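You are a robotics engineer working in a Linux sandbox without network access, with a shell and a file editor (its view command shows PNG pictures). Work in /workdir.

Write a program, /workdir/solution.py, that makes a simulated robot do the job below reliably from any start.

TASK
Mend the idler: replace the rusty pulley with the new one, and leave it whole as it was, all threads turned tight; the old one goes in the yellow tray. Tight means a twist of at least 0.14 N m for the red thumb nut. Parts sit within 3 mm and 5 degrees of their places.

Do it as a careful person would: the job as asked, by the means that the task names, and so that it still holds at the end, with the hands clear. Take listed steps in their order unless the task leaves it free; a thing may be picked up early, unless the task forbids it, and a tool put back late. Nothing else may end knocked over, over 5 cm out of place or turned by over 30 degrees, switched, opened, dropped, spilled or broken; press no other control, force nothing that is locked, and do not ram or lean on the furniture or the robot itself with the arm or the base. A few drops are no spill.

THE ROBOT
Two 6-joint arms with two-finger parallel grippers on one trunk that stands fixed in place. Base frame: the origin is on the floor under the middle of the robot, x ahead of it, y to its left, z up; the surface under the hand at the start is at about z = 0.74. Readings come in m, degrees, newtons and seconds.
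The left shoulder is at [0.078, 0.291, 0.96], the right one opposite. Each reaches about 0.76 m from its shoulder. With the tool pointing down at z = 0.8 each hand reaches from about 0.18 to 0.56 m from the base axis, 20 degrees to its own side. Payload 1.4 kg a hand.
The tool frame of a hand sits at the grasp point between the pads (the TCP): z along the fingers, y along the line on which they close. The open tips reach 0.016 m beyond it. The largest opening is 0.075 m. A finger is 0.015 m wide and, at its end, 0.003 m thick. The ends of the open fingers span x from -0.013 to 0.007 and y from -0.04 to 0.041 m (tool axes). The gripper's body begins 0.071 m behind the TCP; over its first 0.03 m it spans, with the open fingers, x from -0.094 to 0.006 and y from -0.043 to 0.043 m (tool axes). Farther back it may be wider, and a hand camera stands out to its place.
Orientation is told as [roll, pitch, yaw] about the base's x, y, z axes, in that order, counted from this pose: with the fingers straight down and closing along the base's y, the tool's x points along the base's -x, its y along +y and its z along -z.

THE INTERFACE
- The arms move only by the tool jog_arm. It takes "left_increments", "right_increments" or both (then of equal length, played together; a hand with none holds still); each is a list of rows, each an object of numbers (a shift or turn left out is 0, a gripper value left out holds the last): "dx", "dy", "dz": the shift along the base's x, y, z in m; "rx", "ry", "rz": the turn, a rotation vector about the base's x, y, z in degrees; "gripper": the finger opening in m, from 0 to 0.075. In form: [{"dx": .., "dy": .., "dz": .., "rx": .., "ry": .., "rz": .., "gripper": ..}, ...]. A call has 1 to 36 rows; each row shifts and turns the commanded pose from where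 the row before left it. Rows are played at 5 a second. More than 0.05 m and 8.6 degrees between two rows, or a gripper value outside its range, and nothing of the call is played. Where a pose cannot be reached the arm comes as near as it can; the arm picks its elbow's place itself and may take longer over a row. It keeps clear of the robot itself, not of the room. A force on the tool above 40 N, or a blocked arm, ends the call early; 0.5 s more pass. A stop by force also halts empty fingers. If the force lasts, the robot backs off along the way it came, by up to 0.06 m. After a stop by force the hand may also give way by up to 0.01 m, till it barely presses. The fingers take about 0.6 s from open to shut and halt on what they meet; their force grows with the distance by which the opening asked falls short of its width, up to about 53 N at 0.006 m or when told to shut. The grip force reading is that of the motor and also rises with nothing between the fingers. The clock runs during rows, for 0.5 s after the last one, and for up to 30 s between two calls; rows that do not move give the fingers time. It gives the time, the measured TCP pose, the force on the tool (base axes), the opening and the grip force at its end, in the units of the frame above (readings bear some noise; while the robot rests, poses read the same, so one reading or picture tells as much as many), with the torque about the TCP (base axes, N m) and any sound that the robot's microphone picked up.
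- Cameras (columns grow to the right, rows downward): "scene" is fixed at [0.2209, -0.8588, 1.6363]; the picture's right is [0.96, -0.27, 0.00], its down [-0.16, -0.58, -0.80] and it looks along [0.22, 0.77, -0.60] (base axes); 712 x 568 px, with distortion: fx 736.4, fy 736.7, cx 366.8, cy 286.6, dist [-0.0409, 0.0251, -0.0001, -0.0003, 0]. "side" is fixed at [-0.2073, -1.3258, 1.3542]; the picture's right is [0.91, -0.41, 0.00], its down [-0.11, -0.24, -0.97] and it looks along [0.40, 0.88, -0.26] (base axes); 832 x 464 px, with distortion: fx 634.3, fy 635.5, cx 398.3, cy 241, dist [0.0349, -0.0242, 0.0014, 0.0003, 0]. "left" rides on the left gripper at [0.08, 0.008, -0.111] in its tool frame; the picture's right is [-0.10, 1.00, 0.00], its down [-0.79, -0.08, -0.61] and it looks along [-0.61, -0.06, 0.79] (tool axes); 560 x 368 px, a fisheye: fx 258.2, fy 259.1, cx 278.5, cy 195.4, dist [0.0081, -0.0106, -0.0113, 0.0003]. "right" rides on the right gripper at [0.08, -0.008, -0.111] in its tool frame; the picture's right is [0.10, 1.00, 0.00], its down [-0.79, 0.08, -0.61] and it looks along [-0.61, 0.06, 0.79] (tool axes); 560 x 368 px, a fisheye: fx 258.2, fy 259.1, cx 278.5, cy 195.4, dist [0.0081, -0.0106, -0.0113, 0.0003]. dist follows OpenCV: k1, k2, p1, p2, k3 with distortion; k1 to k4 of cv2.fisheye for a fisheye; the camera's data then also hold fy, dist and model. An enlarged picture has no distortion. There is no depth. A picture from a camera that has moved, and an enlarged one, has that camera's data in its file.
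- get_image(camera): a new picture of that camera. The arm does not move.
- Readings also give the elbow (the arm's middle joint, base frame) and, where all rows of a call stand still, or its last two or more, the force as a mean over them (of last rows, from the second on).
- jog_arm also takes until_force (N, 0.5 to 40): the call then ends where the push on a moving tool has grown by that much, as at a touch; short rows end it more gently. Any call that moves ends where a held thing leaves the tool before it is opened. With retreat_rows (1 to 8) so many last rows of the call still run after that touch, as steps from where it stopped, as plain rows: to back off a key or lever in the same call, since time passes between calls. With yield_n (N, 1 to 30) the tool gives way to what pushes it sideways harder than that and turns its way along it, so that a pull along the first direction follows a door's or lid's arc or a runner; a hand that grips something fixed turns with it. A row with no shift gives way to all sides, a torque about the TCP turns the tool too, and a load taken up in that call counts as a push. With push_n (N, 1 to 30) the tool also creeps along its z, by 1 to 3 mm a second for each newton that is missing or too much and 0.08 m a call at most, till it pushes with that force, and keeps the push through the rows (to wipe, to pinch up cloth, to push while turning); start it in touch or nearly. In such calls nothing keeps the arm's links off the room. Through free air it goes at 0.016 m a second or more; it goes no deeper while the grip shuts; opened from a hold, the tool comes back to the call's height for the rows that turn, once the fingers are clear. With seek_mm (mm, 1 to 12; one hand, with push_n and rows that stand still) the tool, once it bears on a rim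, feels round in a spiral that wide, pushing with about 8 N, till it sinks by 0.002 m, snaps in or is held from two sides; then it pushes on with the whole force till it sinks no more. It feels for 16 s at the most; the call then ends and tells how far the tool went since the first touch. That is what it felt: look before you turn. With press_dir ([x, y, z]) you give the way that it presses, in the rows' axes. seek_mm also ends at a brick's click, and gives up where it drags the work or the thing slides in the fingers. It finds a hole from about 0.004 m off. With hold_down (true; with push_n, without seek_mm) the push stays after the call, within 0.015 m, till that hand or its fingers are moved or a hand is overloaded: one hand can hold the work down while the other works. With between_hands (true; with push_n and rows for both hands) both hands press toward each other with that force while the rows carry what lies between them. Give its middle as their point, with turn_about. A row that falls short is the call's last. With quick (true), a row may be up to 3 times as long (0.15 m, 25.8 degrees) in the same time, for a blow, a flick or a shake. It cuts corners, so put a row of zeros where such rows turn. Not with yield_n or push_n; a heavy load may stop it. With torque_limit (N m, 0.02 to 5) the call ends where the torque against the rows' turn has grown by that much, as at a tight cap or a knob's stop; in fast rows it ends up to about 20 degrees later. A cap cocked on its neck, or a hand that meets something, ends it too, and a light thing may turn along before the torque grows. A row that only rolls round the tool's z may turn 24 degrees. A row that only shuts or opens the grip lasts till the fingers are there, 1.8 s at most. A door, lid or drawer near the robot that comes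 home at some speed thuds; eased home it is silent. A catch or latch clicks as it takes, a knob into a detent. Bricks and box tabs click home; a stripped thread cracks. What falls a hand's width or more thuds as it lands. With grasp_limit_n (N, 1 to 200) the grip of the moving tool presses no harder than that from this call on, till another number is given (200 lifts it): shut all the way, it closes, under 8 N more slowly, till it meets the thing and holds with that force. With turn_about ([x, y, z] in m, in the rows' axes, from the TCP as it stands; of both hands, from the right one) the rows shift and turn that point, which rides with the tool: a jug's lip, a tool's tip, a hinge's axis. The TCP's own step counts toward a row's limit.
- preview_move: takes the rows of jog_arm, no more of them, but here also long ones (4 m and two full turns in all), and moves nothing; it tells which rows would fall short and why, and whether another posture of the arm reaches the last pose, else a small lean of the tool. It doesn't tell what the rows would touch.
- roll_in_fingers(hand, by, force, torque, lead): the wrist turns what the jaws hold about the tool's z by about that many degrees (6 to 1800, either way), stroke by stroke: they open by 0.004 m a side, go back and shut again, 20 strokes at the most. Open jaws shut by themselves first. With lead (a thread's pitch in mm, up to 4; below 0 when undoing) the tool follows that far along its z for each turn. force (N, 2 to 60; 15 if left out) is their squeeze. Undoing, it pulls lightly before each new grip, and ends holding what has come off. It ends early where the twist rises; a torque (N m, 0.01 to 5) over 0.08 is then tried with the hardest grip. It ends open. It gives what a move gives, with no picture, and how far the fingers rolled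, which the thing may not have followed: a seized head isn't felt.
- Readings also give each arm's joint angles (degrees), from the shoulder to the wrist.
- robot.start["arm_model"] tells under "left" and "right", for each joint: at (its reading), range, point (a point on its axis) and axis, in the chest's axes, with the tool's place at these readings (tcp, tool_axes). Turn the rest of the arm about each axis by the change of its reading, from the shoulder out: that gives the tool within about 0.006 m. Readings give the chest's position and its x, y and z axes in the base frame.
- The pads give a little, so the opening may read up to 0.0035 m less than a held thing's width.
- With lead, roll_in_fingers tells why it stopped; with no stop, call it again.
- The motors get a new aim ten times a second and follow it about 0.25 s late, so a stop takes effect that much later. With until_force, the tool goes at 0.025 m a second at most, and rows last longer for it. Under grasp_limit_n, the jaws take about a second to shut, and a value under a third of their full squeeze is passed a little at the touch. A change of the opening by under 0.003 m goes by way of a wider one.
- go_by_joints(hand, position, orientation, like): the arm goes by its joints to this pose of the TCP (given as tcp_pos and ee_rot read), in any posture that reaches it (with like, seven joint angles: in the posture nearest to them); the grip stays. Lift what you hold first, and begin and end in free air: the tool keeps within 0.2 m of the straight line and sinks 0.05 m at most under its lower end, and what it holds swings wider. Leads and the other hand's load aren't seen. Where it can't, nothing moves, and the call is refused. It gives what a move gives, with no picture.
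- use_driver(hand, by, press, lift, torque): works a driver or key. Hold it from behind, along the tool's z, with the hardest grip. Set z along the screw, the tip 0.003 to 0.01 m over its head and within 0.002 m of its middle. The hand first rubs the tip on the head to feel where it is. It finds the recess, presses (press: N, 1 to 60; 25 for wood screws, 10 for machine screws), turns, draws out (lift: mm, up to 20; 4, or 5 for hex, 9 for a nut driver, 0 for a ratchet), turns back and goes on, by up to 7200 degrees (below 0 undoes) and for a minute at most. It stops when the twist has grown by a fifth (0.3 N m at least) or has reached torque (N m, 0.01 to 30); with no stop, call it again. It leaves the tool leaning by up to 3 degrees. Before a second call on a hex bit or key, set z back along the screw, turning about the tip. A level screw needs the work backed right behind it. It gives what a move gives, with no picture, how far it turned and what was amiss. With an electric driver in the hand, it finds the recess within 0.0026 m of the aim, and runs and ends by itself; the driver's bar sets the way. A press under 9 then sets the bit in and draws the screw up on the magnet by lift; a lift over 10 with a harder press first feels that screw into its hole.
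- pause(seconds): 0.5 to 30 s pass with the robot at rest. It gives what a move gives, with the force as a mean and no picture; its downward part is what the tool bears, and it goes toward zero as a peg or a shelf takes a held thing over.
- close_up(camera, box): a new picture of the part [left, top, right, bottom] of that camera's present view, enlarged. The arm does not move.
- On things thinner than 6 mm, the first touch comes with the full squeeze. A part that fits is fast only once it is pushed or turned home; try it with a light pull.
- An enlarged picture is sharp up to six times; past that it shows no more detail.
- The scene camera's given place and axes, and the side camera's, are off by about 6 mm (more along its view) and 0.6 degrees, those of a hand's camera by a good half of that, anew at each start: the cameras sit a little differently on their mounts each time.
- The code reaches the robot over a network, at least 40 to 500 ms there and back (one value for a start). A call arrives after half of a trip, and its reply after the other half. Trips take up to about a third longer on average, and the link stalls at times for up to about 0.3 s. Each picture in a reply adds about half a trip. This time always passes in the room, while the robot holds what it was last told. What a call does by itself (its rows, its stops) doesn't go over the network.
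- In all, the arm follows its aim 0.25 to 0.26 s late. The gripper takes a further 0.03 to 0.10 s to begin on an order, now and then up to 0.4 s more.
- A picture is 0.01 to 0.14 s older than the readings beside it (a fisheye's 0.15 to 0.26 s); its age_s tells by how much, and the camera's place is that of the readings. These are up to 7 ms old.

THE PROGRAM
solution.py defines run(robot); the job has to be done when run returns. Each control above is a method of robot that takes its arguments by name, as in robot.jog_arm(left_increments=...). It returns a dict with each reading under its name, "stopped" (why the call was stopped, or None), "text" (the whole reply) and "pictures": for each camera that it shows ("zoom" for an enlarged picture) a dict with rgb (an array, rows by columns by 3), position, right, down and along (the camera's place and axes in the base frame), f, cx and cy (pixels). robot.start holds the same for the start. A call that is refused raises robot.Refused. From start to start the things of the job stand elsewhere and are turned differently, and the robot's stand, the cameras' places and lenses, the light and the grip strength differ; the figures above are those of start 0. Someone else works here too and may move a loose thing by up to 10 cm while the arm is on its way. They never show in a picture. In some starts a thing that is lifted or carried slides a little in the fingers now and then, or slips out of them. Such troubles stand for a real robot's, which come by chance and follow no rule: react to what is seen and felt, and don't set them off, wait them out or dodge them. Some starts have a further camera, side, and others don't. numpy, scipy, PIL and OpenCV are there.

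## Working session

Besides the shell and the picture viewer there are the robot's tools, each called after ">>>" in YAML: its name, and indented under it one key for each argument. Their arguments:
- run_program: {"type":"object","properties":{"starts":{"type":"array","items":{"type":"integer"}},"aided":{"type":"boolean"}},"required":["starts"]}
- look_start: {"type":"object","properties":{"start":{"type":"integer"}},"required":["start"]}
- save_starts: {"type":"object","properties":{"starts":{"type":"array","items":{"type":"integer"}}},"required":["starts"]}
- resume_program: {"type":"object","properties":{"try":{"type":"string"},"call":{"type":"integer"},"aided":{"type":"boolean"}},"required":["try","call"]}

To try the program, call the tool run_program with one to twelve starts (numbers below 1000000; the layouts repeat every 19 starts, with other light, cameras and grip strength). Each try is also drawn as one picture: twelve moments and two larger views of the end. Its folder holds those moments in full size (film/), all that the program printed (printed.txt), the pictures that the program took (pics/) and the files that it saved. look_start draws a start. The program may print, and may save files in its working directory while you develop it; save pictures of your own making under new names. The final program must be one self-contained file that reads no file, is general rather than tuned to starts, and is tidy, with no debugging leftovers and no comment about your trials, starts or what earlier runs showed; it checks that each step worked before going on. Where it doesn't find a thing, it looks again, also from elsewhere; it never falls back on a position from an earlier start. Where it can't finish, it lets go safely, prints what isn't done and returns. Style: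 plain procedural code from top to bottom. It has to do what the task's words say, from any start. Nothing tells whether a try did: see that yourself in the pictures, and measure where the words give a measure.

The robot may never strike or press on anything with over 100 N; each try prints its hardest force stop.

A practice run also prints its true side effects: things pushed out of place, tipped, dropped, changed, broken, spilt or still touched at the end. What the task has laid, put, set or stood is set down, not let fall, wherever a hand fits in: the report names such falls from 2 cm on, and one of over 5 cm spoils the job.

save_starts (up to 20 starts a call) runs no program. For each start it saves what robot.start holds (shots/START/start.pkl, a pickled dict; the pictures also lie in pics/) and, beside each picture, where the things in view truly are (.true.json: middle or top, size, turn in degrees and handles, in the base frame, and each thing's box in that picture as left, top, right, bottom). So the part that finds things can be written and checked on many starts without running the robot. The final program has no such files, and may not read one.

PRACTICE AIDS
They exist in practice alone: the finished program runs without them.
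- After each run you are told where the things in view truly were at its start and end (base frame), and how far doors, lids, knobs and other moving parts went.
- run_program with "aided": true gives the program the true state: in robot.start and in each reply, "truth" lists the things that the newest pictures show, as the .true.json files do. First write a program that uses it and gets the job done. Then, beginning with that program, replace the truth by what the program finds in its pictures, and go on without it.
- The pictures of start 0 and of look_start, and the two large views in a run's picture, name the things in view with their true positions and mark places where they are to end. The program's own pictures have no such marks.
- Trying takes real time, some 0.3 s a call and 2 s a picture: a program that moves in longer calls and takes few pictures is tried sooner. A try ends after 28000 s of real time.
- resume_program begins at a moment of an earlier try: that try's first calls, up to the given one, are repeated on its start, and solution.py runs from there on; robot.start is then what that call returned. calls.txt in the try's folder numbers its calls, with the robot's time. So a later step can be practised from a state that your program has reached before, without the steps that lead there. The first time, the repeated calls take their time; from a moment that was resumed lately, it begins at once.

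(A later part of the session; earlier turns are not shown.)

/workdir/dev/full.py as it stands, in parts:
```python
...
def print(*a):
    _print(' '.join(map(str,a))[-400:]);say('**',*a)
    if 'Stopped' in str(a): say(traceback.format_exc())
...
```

>>> run_program:
  starts: [77,80]
  aided: true

```text
start 77: the program ran to its end; ended at 164 s after 83 calls; force stops 0; side effects: none; picture: runs/025_start77/film.png
truly, at the start (base frame, m): pulley middle [0.556, 0.123, 0.747], turned -91.0 degrees; brass spacer middle [0.478, 0.08, 0.793], turned -90.0 degrees; pulley middle [0.478, 0.02, 0.793], turned -90.0 degrees; brass spacer middle [0.478, 0.02, 0.807], turned -90.0 degrees; idler bridge middle [0.478, 0.05, 0.819], turned -90.0 degrees; red thumb nut middle [0.478, 0.08, 0.83], turned -90.0 degrees; red thumb nut middle [0.478, 0.02, 0.83], turned -90.0 degrees; rusty pulley middle [0.478, 0.08, 0.807], turned -90.0 degrees; yellow tray top [0.438, 0.25, 0.744], turned -90.0 degrees; yellow tray middle [0.438, 0.25, 0.752], turned -90.0 degrees
truly, at the end (base frame, m): pulley middle [0.556, 0.123, 0.747], turned -91.0 degrees; brass spacer middle [0.478, 0.08, 0.793], turned -90.0 degrees; pulley middle [0.478, 0.02, 0.793], turned -90.0 degrees; brass spacer middle [0.478, 0.02, 0.807], turned -90.0 degrees; idler bridge middle [0.478, 0.05, 0.819], turned -90.0 degrees; red thumb nut middle [0.387, 0.124, 0.747], turned -90.0 degrees; red thumb nut middle [0.478, 0.02, 0.83], turned -90.0 degrees; rusty pulley middle [0.478, 0.08, 0.807], turned -90.0 degrees; yellow tray top [0.438, 0.25, 0.744], turned -90.0 degrees; yellow tray middle [0.438, 0.25, 0.752], turned -90.0 degrees
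Stopped: test. Not done: take the first nut off, take the second nut off, take the bridge off, put the rusty pulley in the tray, put the new pulley on, put the bridge on, screw the first nut tight, screw the second nut tight, see that the rusty pulley is in the tray.
cpu 7 s, pics 16

start 80: the program ran to its end; ended at 193 s after 112 calls; force stops 0; side effects: none; picture: runs/025_start80/film.png
truly, at the start (base frame, m): pulley middle [0.388, -0.273, 0.747], turned 52.0 degrees; brass spacer middle [0.478, -0.07, 0.793], turned -90.0 degrees; pulley middle [0.478, -0.13, 0.793], turned -90.0 degrees; brass spacer middle [0.478, -0.13, 0.807], turned -90.0 degrees; idler bridge middle [0.478, -0.1, 0.819], turned -90.0 degrees; red thumb nut middle [0.478, -0.07, 0.83], turned -90.0 degrees; red thumb nut middle [0.478, -0.13, 0.83], turned -90.0 degrees; rusty pulley middle [0.478, -0.07, 0.807], turned -90.0 degrees; yellow tray top [0.438, 0.1, 0.744], turned -90.0 degrees; yellow tray middle [0.438, 0.1, 0.752], turned -90.0 degrees
truly, at the end (base frame, m): pulley middle [0.388, -0.273, 0.747], turned 52.0 degrees; brass spacer middle [0.478, -0.07, 0.793], turned -90.0 degrees; pulley middle [0.478, -0.13, 0.793], turned -90.0 degrees; brass spacer middle [0.478, -0.13, 0.807], turned -90.0 degrees; idler bridge middle [0.478, -0.1, 0.819], turned -90.0 degrees; red thumb nut middle [0.367, -0.166, 0.747], turned -80.0 degrees; red thumb nut middle [0.478, -0.13, 0.83], turned -90.0 degrees; rusty pulley middle [0.478, -0.07, 0.807], turned -90.0 degrees; yellow tray top [0.438, 0.1, 0.744], turned -90.0 degrees; yellow tray middle [0.438, 0.1, 0.752], turned -90.0 degrees
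Stopped: test. Not done: take the first nut off, take the second nut off, take the bridge off, put the rusty pulley in the tray, put the new pulley on, put the bridge on, screw the first nut tight, screw the second nut tight, see that the rusty pulley is in the tray.
clear away: test: no spot
clear away: test: no spot
clear away: test: no spot
cpu 8 s, pics 15
```

```bash
cd /workdir; cat src/[a-y]_*.py > solution.py; python3 -c "import ast;ast.parse(open('solution.py').read())"; wc solution.py; grep -n "open(\|truth\|import " solution.py; grep -c '.\{121,\}' solution.py; md5sum solution.py; rm -rf dev/src_final1; cp -r src dev/src_final1
```

```text
 1545  9338 71043 solution.py
7:from types import SimpleNamespace
9:import cv2
10:import numpy as np
11:from scipy.optimize import least_squares
12:from scipy.spatial import ConvexHull
0
81e9bff258bc5e2aa6696d36e4df7f06  solution.py
```

>>> run_program:
  starts: [108,110,109,95,97,98,100,101,103,105,106,107]
  aided: false

```text
start 108: the program ran to its end; ended at 933 s after 579 calls; force stops 0; side effects: none; picture: runs/026_start108/film.png
truly, at the start (base frame, m): pulley middle [0.468, -0.19, 0.747], turned -95.0 degrees; brass spacer middle [0.478, 0.03, 0.793], turned -90.0 degrees; pulley middle [0.478, -0.03, 0.793], turned -90.0 degrees; brass spacer middle [0.478, -0.03, 0.807], turned -90.0 degrees; idler bridge middle [0.478, 0.0, 0.819], turned -90.0 degrees; red thumb nut middle [0.478, 0.03, 0.83], turned -90.0 degrees; red thumb nut middle [0.478, -0.03, 0.83], turned -90.0 degrees; rusty pulley middle [0.478, 0.03, 0.807], turned -90.0 degrees; yellow tray top [0.438, 0.2, 0.744], turned -90.0 degrees; yellow tray middle [0.438, 0.2, 0.752], turned -90.0 degrees; leaflet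 middle [0.681, 0.023, 0.873], turned -89.0 degrees
truly, at the end (base frame, m): pulley middle [0.478, 0.03, 0.807], turned -71.0 degrees; brass spacer middle [0.478, 0.03, 0.793], turned -90.0 degrees; pulley middle [0.478, -0.03, 0.793], turned -90.0 degrees; brass spacer middle [0.477, -0.03, 0.807], turned -90.0 degrees; idler bridge middle [0.479, -0.001, 0.819], turned -90.0 degrees; red thumb nut middle [0.478, 0.03, 0.83], turned -42.0 degrees; red thumb nut middle [0.478, -0.03, 0.83], turned -40.0 degrees; rusty pulley middle [0.425, 0.199, 0.751], turned -65.0 degrees; yellow tray top [0.439, 0.2, 0.744], turned -90.0 degrees; yellow tray middle [0.439, 0.2, 0.752], turned -90.0 degrees
The idler is mended.

start 110: the program ran to its end; ended at 863 s after 540 calls; force stops 0; side effects: none; picture: runs/026_start110/film.png
truly, at the start (base frame, m): pulley middle [0.516, 0.092, 0.747], turned 5.0 degrees; brass spacer middle [0.478, -0.02, 0.793], turned -90.0 degrees; pulley middle [0.478, -0.08, 0.793], turned -90.0 degrees; brass spacer middle [0.478, -0.08, 0.807], turned -90.0 degrees; idler bridge middle [0.478, -0.05, 0.819], turned -90.0 degrees; red thumb nut middle [0.478, -0.02, 0.83], turned -90.0 degrees; red thumb nut middle [0.478, -0.08, 0.83], turned -90.0 degrees; rusty pulley middle [0.478, -0.02, 0.807], turned -90.0 degrees; yellow tray top [0.438, 0.15, 0.744], turned -90.0 degrees; yellow tray middle [0.438, 0.15, 0.752], turned -90.0 degrees
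truly, at the end (base frame, m): pulley middle [0.478, -0.021, 0.807], turned -18.0 degrees; brass spacer middle [0.478, -0.02, 0.793], turned -90.0 degrees; pulley middle [0.478, -0.08, 0.793], turned -90.0 degrees; brass spacer middle [0.478, -0.08, 0.807], turned -90.0 degrees; idler bridge middle [0.478, -0.05, 0.819], turned -90.0 degrees; red thumb nut middle [0.478, -0.02, 0.83], turned -88.0 degrees; red thumb nut middle [0.478, -0.08, 0.83], turned -69.0 degrees; rusty pulley middle [0.449, 0.15, 0.751], turned -66.0 degrees; yellow tray top [0.438, 0.15, 0.744], turned -90.0 degrees; yellow tray middle [0.438, 0.15, 0.752], turned -90.0 degrees
The idler is mended.

start 109: the program ran to its end; ended at 929 s after 572 calls; force stops 0; side effects: none; picture: runs/026_start109/film.png
truly, at the start (base frame, m): pulley middle [0.474, 0.305, 0.747], turned -103.0 degrees; pulley middle [0.43, 0.246, 0.793], turned -45.0 degrees; idler bridge middle [0.409, 0.267, 0.819], turned -45.0 degrees; red thumb nut middle [0.387, 0.288, 0.83], turned -45.0 degrees; red thumb nut middle [0.43, 0.246, 0.83], turned -45.0 degrees; rusty pulley middle [0.387, 0.289, 0.807], turned -45.0 degrees; yellow tray top [0.239, 0.38, 0.744], turned -45.0 degrees; yellow tray middle [0.239, 0.38, 0.752], turned -45.0 degrees; leaflet middle [0.518, 0.54, 0.873], turned -35.0 degrees
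truly, at the end (base frame, m): pulley middle [0.388, 0.288, 0.807], turned -79.0 degrees; brass spacer middle [0.388, 0.289, 0.793], turned -45.0 degrees; pulley middle [0.43, 0.246, 0.793], turned -45.0 degrees; brass spacer middle [0.43, 0.246, 0.807], turned -45.0 degrees; idler bridge middle [0.409, 0.267, 0.819], turned -45.0 degrees; red thumb nut middle [0.387, 0.288, 0.83], turned -60.0 degrees; red thumb nut middle [0.43, 0.246, 0.83], turned -57.0 degrees; rusty pulley middle [0.254, 0.366, 0.751], turned -105.0 degrees; yellow tray top [0.239, 0.38, 0.744], turned -45.0 degrees; yellow tray middle [0.239, 0.38, 0.752], turned -45.0 degrees; leaflet middle [0.518, 0.54, 0.873], turned -35.0 degrees
put the rusty pulley in the tray: the arm did not get there (out of reach)
The idler is mended.

start 95: the program ran to its end; ended at 962 s after 533 calls; force stops 0; side effects: none; picture: runs/026_start95/film.png
truly, at the start (base frame, m): pulley middle [0.34, 0.078, 0.747], turned 32.0 degrees; brass spacer middle [0.478, 0.08, 0.793], turned -90.0 degrees; pulley middle [0.478, 0.02, 0.793], turned -90.0 degrees; brass spacer middle [0.478, 0.02, 0.807], turned -90.0 degrees; idler bridge middle [0.478, 0.05, 0.819], turned -90.0 degrees; red thumb nut middle [0.478, 0.08, 0.83], turned -90.0 degrees; red thumb nut middle [0.478, 0.02, 0.83], turned -90.0 degrees; rusty pulley middle [0.478, 0.08, 0.807], turned -90.0 degrees; yellow tray top [0.438, 0.25, 0.744], turned -90.0 degrees; yellow tray middle [0.438, 0.25, 0.752], turned -90.0 degrees
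truly, at the end (base frame, m): pulley middle [0.478, 0.079, 0.807], turned 32.0 degrees; brass spacer middle [0.478, 0.08, 0.793], turned -90.0 degrees; pulley middle [0.478, 0.02, 0.793], turned -90.0 degrees; brass spacer middle [0.478, 0.02, 0.807], turned -90.0 degrees; idler bridge middle [0.478, 0.05, 0.819], turned -90.0 degrees; red thumb nut middle [0.478, 0.08, 0.83], turned -144.0 degrees; red thumb nut middle [0.478, 0.02, 0.83], turned -132.0 degrees; rusty pulley middle [0.453, 0.25, 0.751], turned -53.0 degrees; yellow tray top [0.439, 0.25, 0.744], turned -90.0 degrees; yellow tray middle [0.439, 0.25, 0.752], turned -90.0 degrees
The idler is mended.

start 97: the program ran to its end; ended at 926 s after 541 calls; force stops 0; side effects: none; picture: runs/026_start97/film.png
truly, at the start (base frame, m): pulley middle [0.388, -0.131, 0.747], turned -104.0 degrees; brass spacer middle [0.478, -0.02, 0.793], turned -90.0 degrees; pulley middle [0.478, -0.08, 0.793], turned -90.0 degrees; brass spacer middle [0.478, -0.08, 0.807], turned -90.0 degrees; idler bridge middle [0.478, -0.05, 0.819], turned -90.0 degrees; red thumb nut middle [0.478, -0.02, 0.83], turned -90.0 degrees; red thumb nut middle [0.478, -0.08, 0.83], turned -90.0 degrees; rusty pulley middle [0.478, -0.02, 0.807], turned -90.0 degrees; yellow tray top [0.438, 0.15, 0.744], turned -90.0 degrees; yellow tray middle [0.438, 0.15, 0.752], turned -90.0 degrees; leaflet middle [0.68, 0.011, 0.873], turned -79.0 degrees
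truly, at the end (base frame, m): pulley middle [0.478, -0.021, 0.807], turned -93.0 degrees; brass spacer middle [0.478, -0.02, 0.793], turned -90.0 degrees; pulley middle [0.478, -0.08, 0.793], turned -90.0 degrees; brass spacer middle [0.478, -0.08, 0.807], turned -90.0 degrees; idler bridge middle [0.478, -0.051, 0.819], turned -90.0 degrees; red thumb nut middle [0.478, -0.02, 0.83], turned -42.0 degrees; red thumb nut middle [0.478, -0.08, 0.83], turned -30.0 degrees; rusty pulley middle [0.454, 0.15, 0.751], turned -68.0 degrees; yellow tray top [0.438, 0.15, 0.744], turned -90.0 degrees; yellow tray middle [0.438, 0.15, 0.752], turned -90.0 degrees
The idler is mended.

start 98: the program ran to its end; ended at 1005 s after 541 calls; force stops 0; side effects: none; picture: runs/026_start98/film.png
truly, at the start (base frame, m): pulley middle [0.362, -0.103, 0.747], turned -129.0 degrees; brass spacer middle [0.478, 0.08, 0.793], turned -90.0 degrees; pulley middle [0.478, 0.02, 0.793], turned -90.0 degrees; brass spacer middle [0.478, 0.02, 0.807], turned -90.0 degrees; idler bridge middle [0.478, 0.05, 0.819], turned -90.0 degrees; red thumb nut middle [0.478, 0.08, 0.83], turned -90.0 degrees; red thumb nut middle [0.478, 0.02, 0.83], turned -90.0 degrees; rusty pulley middle [0.478, 0.08, 0.807], turned -90.0 degrees; yellow tray top [0.438, 0.25, 0.744], turned -90.0 degrees; yellow tray middle [0.438, 0.25, 0.752], turned -90.0 degrees
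truly, at the end (base frame, m): pulley middle [0.478, 0.079, 0.807], turned -117.0 degrees; brass spacer middle [0.478, 0.08, 0.793], turned -90.0 degrees; pulley middle [0.478, 0.02, 0.793], turned -90.0 degrees; brass spacer middle [0.478, 0.02, 0.807], turned -90.0 degrees; idler bridge middle [0.478, 0.05, 0.819], turned -90.0 degrees; red thumb nut middle [0.478, 0.08, 0.83], turned -105.0 degrees; red thumb nut middle [0.478, 0.02, 0.83], turned -135.0 degrees; rusty pulley middle [0.447, 0.249, 0.751], turned -55.0 degrees; yellow tray top [0.438, 0.25, 0.744], turned -90.0 degrees; yellow tray middle [0.438, 0.25, 0.752], turned -90.0 degrees
The idler is mended.

start 100: the program ran to its end; ended at 1111 s after 547 calls; force stops 0; side effects: none; picture: runs/026_start100/film.png
truly, at the start (base frame, m): pulley middle [0.428, -0.176, 0.747], turned -45.0 degrees; brass spacer middle [0.478, -0.02, 0.793], turned -90.0 degrees; pulley middle [0.478, -0.08, 0.793], turned -90.0 degrees; brass spacer middle [0.478, -0.08, 0.807], turned -90.0 degrees; idler bridge middle [0.478, -0.05, 0.819], turned -90.0 degrees; red thumb nut middle [0.478, -0.02, 0.83], turned -90.0 degrees; red thumb nut middle [0.478, -0.08, 0.83], turned -90.0 degrees; rusty pulley middle [0.478, -0.02, 0.807], turned -90.0 degrees; yellow tray top [0.438, 0.15, 0.744], turned -90.0 degrees; yellow tray middle [0.438, 0.15, 0.752], turned -90.0 degrees; leaflet middle [0.676, -0.068, 0.873], turned -99.0 degrees
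truly, at the end (base frame, m): pulley middle [0.478, -0.02, 0.807], turned -20.0 degrees; brass spacer middle [0.478, -0.02, 0.793], turned -90.0 degrees; pulley middle [0.478, -0.08, 0.793], turned -90.0 degrees; brass spacer middle [0.478, -0.08, 0.807], turned -90.0 degrees; idler bridge middle [0.478, -0.051, 0.819], turned -90.0 degrees; red thumb nut middle [0.478, -0.02, 0.83], turned -53.0 degrees; red thumb nut middle [0.478, -0.08, 0.83], turned -45.0 degrees; rusty pulley middle [0.439, 0.15, 0.751], turned -66.0 degrees; yellow tray top [0.438, 0.15, 0.744], turned -90.0 degrees; yellow tray middle [0.438, 0.15, 0.752], turned -90.0 degrees
The idler is mended.

start 101: the program ran to its end; ended at 868 s after 549 calls; force stops 0; side effects: none; picture: runs/026_start101/film.png
truly, at the start (base frame, m): pulley middle [0.368, 0.113, 0.747], turned 29.0 degrees; brass spacer middle [0.478, 0.08, 0.793], turned -90.0 degrees; pulley middle [0.478, 0.02, 0.793], turned -90.0 degrees; brass spacer middle [0.478, 0.02, 0.807], turned -90.0 degrees; idler bridge middle [0.478, 0.05, 0.819], turned -90.0 degrees; red thumb nut middle [0.478, 0.08, 0.83], turned -90.0 degrees; red thumb nut middle [0.478, 0.02, 0.83], turned -90.0 degrees; rusty pulley middle [0.478, 0.08, 0.807], turned -90.0 degrees; yellow tray top [0.438, 0.25, 0.744], turned -90.0 degrees; yellow tray middle [0.438, 0.25, 0.752], turned -90.0 degrees
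truly, at the end (base frame, m): pulley middle [0.478, 0.079, 0.807], turned 3.0 degrees; brass spacer middle [0.478, 0.08, 0.793], turned -90.0 degrees; pulley middle [0.479, 0.02, 0.793], turned -90.0 degrees; brass spacer middle [0.479, 0.02, 0.807], turned -90.0 degrees; idler bridge middle [0.478, 0.049, 0.819], turned -90.0 degrees; red thumb nut middle [0.478, 0.08, 0.83], turned -125.0 degrees; red thumb nut middle [0.478, 0.02, 0.83], turned -126.0 degrees; rusty pulley middle [0.449, 0.249, 0.751], turned -55.0 degrees; yellow tray top [0.438, 0.25, 0.744], turned -90.0 degrees; yellow tray middle [0.438, 0.25, 0.752], turned -90.0 degrees
put the new pulley on: it is not where it should be
The idler is mended.

start 103: the program ran to its end; ended at 863 s after 564 calls; force stops 0; side effects: none; picture: runs/026_start103/film.png
truly, at the start (base frame, m): pulley middle [0.346, 0.126, 0.747], turned 155.0 degrees; brass spacer middle [0.528, 0.13, 0.793], turned -90.0 degrees; pulley middle [0.528, 0.07, 0.793], turned -90.0 degrees; brass spacer middle [0.528, 0.07, 0.807], turned -90.0 degrees; idler bridge middle [0.528, 0.1, 0.819], turned -90.0 degrees; red thumb nut middle [0.528, 0.13, 0.83], turned -90.0 degrees; red thumb nut middle [0.528, 0.07, 0.83], turned -90.0 degrees; rusty pulley middle [0.528, 0.13, 0.807], turned -90.0 degrees; yellow tray top [0.488, 0.3, 0.744], turned -90.0 degrees; yellow tray middle [0.488, 0.3, 0.752], turned -90.0 degrees
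truly, at the end (base frame, m): pulley middle [0.529, 0.13, 0.807], turned 143.0 degrees; brass spacer middle [0.528, 0.13, 0.793], turned -89.0 degrees; pulley middle [0.528, 0.07, 0.793], turned -90.0 degrees; brass spacer middle [0.528, 0.07, 0.807], turned -90.0 degrees; idler bridge middle [0.528, 0.1, 0.819], turned -90.0 degrees; red thumb nut middle [0.528, 0.13, 0.83], turned -149.0 degrees; red thumb nut middle [0.528, 0.07, 0.83], turned -172.0 degrees; rusty pulley middle [0.478, 0.299, 0.751], turned -41.0 degrees; yellow tray top [0.489, 0.3, 0.744], turned -90.0 degrees; yellow tray middle [0.489, 0.3, 0.752], turned -90.0 degrees
The idler is mended.

start 105: the program ran to its end; ended at 905 s after 552 calls; force stops 0; side effects: none; picture: runs/026_start105/film.png
truly, at the start (base frame, m): pulley middle [0.336, -0.003, 0.747], turned -154.0 degrees; brass spacer middle [0.478, 0.03, 0.793], turned -90.0 degrees; pulley middle [0.478, -0.03, 0.793], turned -90.0 degrees; brass spacer middle [0.478, -0.03, 0.807], turned -90.0 degrees; idler bridge middle [0.478, 0.0, 0.819], turned -90.0 degrees; red thumb nut middle [0.478, 0.03, 0.83], turned -90.0 degrees; red thumb nut middle [0.478, -0.03, 0.83], turned -90.0 degrees; rusty pulley middle [0.478, 0.03, 0.807], turned -90.0 degrees; yellow tray top [0.438, 0.2, 0.744], turned -90.0 degrees; yellow tray middle [0.438, 0.2, 0.752], turned -90.0 degrees; leaflet middle [0.716, 0.033, 0.873], turned -101.0 degrees
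truly, at the end (base frame, m): pulley middle [0.478, 0.029, 0.807], turned -160.0 degrees; brass spacer middle [0.478, 0.03, 0.793], turned -90.0 degrees; pulley middle [0.478, -0.03, 0.793], turned -90.0 degrees; brass spacer middle [0.478, -0.03, 0.807], turned -90.0 degrees; idler bridge middle [0.478, -0.001, 0.819], turned -90.0 degrees; red thumb nut middle [0.478, 0.03, 0.83], turned -57.0 degrees; red thumb nut middle [0.478, -0.03, 0.83], turned -72.0 degrees; rusty pulley middle [0.427, 0.198, 0.751], turned -67.0 degrees; yellow tray top [0.439, 0.2, 0.744], turned -90.0 degrees; yellow tray middle [0.439, 0.2, 0.752], turned -90.0 degrees
put the new pulley on: it is not where it should be
The idler is mended.

start 106: the program ran to its end; ended at 855 s after 553 calls; force stops 0; side effects: none; picture: runs/026_start106/film.png
truly, at the start (base frame, m): pulley middle [0.509, -0.203, 0.747], turned 2.0 degrees; brass spacer middle [0.478, -0.02, 0.793], turned -90.0 degrees; pulley middle [0.478, -0.08, 0.793], turned -90.0 degrees; brass spacer middle [0.478, -0.08, 0.807], turned -90.0 degrees; idler bridge middle [0.478, -0.05, 0.819], turned -90.0 degrees; red thumb nut middle [0.478, -0.02, 0.83], turned -90.0 degrees; red thumb nut middle [0.478, -0.08, 0.83], turned -90.0 degrees; rusty pulley middle [0.478, -0.02, 0.807], turned -90.0 degrees; yellow tray top [0.359, -0.059, 0.744], turned 93.0 degrees; yellow tray middle [0.359, -0.059, 0.752], turned 93.0 degrees
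truly, at the end (base frame, m): pulley middle [0.478, -0.02, 0.807], turned 27.0 degrees; brass spacer middle [0.478, -0.02, 0.793], turned -90.0 degrees; pulley middle [0.478, -0.08, 0.793], turned -90.0 degrees; brass spacer middle [0.478, -0.08, 0.807], turned -90.0 degrees; idler bridge middle [0.478, -0.05, 0.819], turned -90.0 degrees; red thumb nut middle [0.478, -0.02, 0.83], turned -40.0 degrees; red thumb nut middle [0.478, -0.08, 0.83], turned -40.0 degrees; rusty pulley middle [0.371, -0.059, 0.751], turned -96.0 degrees; yellow tray top [0.36, -0.059, 0.744], turned 93.0 degrees; yellow tray middle [0.36, -0.059, 0.752], turned 93.0 degrees
screw the second nut tight: the arm did not get there (stopped in row 2 (right hand): the held thing left the tool; the commanded pose is now the measured one)
The idler is mended.

start 107: the program ran to its end; ended at 1000 s after 538 calls; force stops 0; side effects: none; picture: runs/026_start107/film.png
truly, at the start (base frame, m): pulley middle [0.354, -0.03, 0.747], turned -173.0 degrees; brass spacer middle [0.478, -0.02, 0.793], turned -90.0 degrees; pulley middle [0.478, -0.08, 0.793], turned -90.0 degrees; brass spacer middle [0.478, -0.08, 0.807], turned -90.0 degrees; idler bridge middle [0.478, -0.05, 0.819], turned -90.0 degrees; red thumb nut middle [0.478, -0.02, 0.83], turned -90.0 degrees; red thumb nut middle [0.478, -0.08, 0.83], turned -90.0 degrees; rusty pulley middle [0.478, -0.02, 0.807], turned -90.0 degrees; yellow tray top [0.438, 0.15, 0.744], turned -90.0 degrees; yellow tray middle [0.438, 0.15, 0.752], turned -90.0 degrees
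truly, at the end (base frame, m): pulley middle [0.478, -0.021, 0.807], turned -171.0 degrees; brass spacer middle [0.478, -0.02, 0.793], turned -90.0 degrees; pulley middle [0.478, -0.08, 0.793], turned -90.0 degrees; brass spacer middle [0.478, -0.08, 0.807], turned -90.0 degrees; idler bridge middle [0.478, -0.05, 0.819], turned -90.0 degrees; red thumb nut middle [0.478, -0.02, 0.83], turned -40.0 degrees; red thumb nut middle [0.478, -0.08, 0.83], turned -50.0 degrees; rusty pulley middle [0.448, 0.151, 0.751], turned -66.0 degrees; yellow tray top [0.438, 0.15, 0.744], turned -90.0 degrees; yellow tray middle [0.438, 0.15, 0.752], turned -90.0 degrees
The idler is mended.
```

```bash
cd /workdir; md5sum solution.py; wc -l solution.py; ls runs | tail -20; ls runs/026_start106; cat runs/026_start106/printed.txt
```

```text
81e9bff258bc5e2aa6696d36e4df7f06  solution.py
1545 solution.py
023_start84
023_start85
023_start87
023_start89
023_start90
023_start91
025_start77
025_start80
026_start100
026_start101
026_start103
026_start105
026_start106
026_start107
026_start108
026_start109
026_start110
026_start95
026_start97
026_start98
calls.txt
film
film.png
pics
printed.txt
solution.py
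screw the second nut tight: the arm did not get there (stopped in row 2 (right hand): the held thing left the tool; the commanded pose is now the measured one)
The idler is mended.
```

```bash
cd /workdir; wc -l runs/026_start106/calls.txt; tail -70 runs/026_start106/calls.txt | cut -c1-260
```

```text
553 runs/026_start106/calls.txt
484 769.5 s jog_arm
485 770.5 s jog_arm
486 771.5 s jog_arm
487 772.4 s jog_arm
488 773.4 s jog_arm
489 774.3 s jog_arm
490 775.3 s jog_arm
491 777.9 s jog_arm
492 779.2 s jog_arm
493 780.2 s jog_arm
494 781.4 s jog_arm
495 782.3 s jog_arm
496 783.3 s jog_arm
497 784.3 s jog_arm
498 785.2 s jog_arm
499 786.2 s jog_arm
500 787.1 s jog_arm
501 789.7 s jog_arm
502 791.3 s jog_arm
503 792.2 s jog_arm
504 793.3 s jog_arm
505 794.3 s jog_arm
506 795.2 s jog_arm
507 796.2 s jog_arm
508 797.1 s jog_arm
509 798.1 s jog_arm
510 799.1 s jog_arm
511 801.6 s jog_arm
512 803.2 s jog_arm
513 804.2 s jog_arm
514 805.1 s jog_arm
515 806.1 s jog_arm
516 807.1 s jog_arm
517 808.0 s jog_arm
518 809.0 s jog_arm
519 810.5 s jog_arm
520 811.6 s jog_arm
521 815.1 s jog_arm
522 815.2 s close_up
523 815.4 s close_up
524 818.4 s jog_arm
525 819.5 s jog_arm
526 820.7 s jog_arm
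527 821.6 s jog_arm
528 822.6 s jog_arm
529 823.6 s jog_arm
530 824.5 s jog_arm
531 825.5 s jog_arm
532 826.5 s jog_arm
533 827.4 s jog_arm
534 828.4 s jog_arm
535 831.0 s jog_arm
536 832.3 s jog_arm
537 833.3 s jog_arm
538 834.6 s jog_arm
539 836.2 s jog_arm
540 837.1 s jog_arm
541 838.5 s jog_arm
542 840.1 s jog_arm
543 841.0 s jog_arm
544 842.2 s jog_arm
545 846.1 s jog_arm
546 846.1 s close_up
547 846.4 s close_up
548 849.1 s jog_arm
549 849.2 s get_image
550 851.5 s jog_arm
551 851.5 s get_image
552 851.9 s close_up
553 855.1 s jog_arm
```

View /workdir/runs/026_start106/film.png

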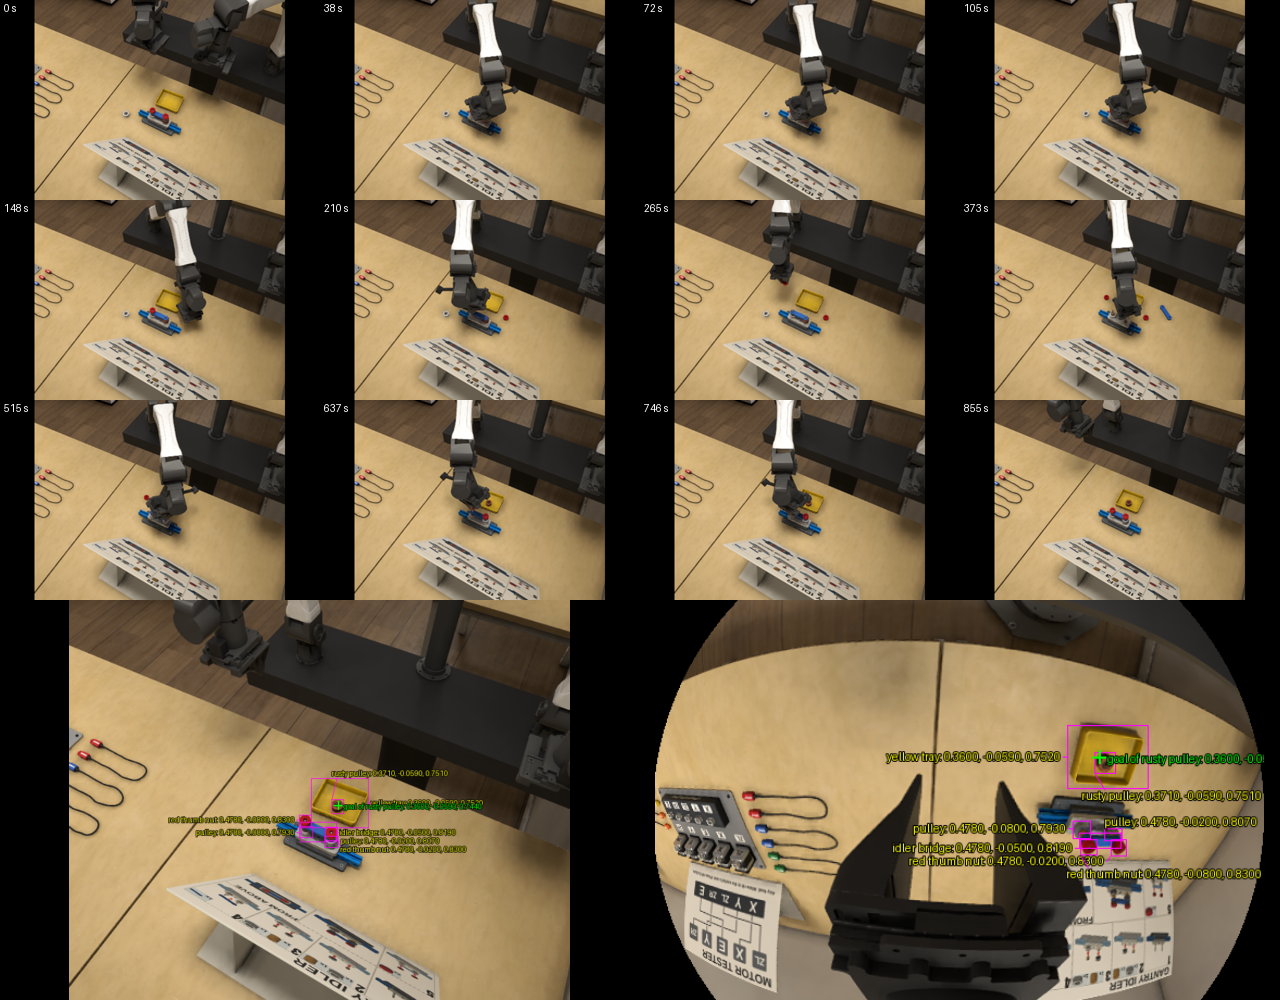

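```bash
cd /workdir; python3 - <<'E'
from PIL import Image
import glob
ds=sorted(glob.glob('runs/026_start*'))
print(ds)
import os
print(os.listdir(ds[0]+'/film'))
print(sorted(os.listdir(ds[0]+'/pics'))[-12:])
E
ls src; wc -l src/*
```

```text
['runs/026_start100', 'runs/026_start101', 'runs/026_start103', 'runs/026_start105', 'runs/026_start106', 'runs/026_start107', 'runs/026_start108', 'runs/026_start109', 'runs/026_start110', 'runs/026_start95', 'runs/026_start97', 'runs/026_start98']
['09_839s.png', '08_715s.png', '02_83s.png', '06_395s.png', '10_982s.png', '07_547s.png', '00_0s.png', '11_1111s.png', '04_179s.png', '05_251s.png', '03_122s.png', '01_43s.png']
['522_zoom.json', '522_zoom.png', '597_zoom.json', '597_zoom.png', '598_zoom.json', '598_zoom.png', '600_right.json', '600_right.png', '602_right.json', '602_right.png', '603_zoom.json', '603_zoom.png']
a_core.py
b_models.py
c_vision.py
d_motion.py
e_idler.py
f_loose.py
g_plan.py
h_handle.py
i_nuts.py
y_job.py
  167 src/a_core.py
  115 src/b_models.py
  125 src/c_vision.py
  259 src/d_motion.py
  225 src/e_idler.py
  172 src/f_loose.py
  105 src/g_plan.py
  167 src/h_handle.py
  103 src/i_nuts.py
  107 src/y_job.py
 1545 total
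```

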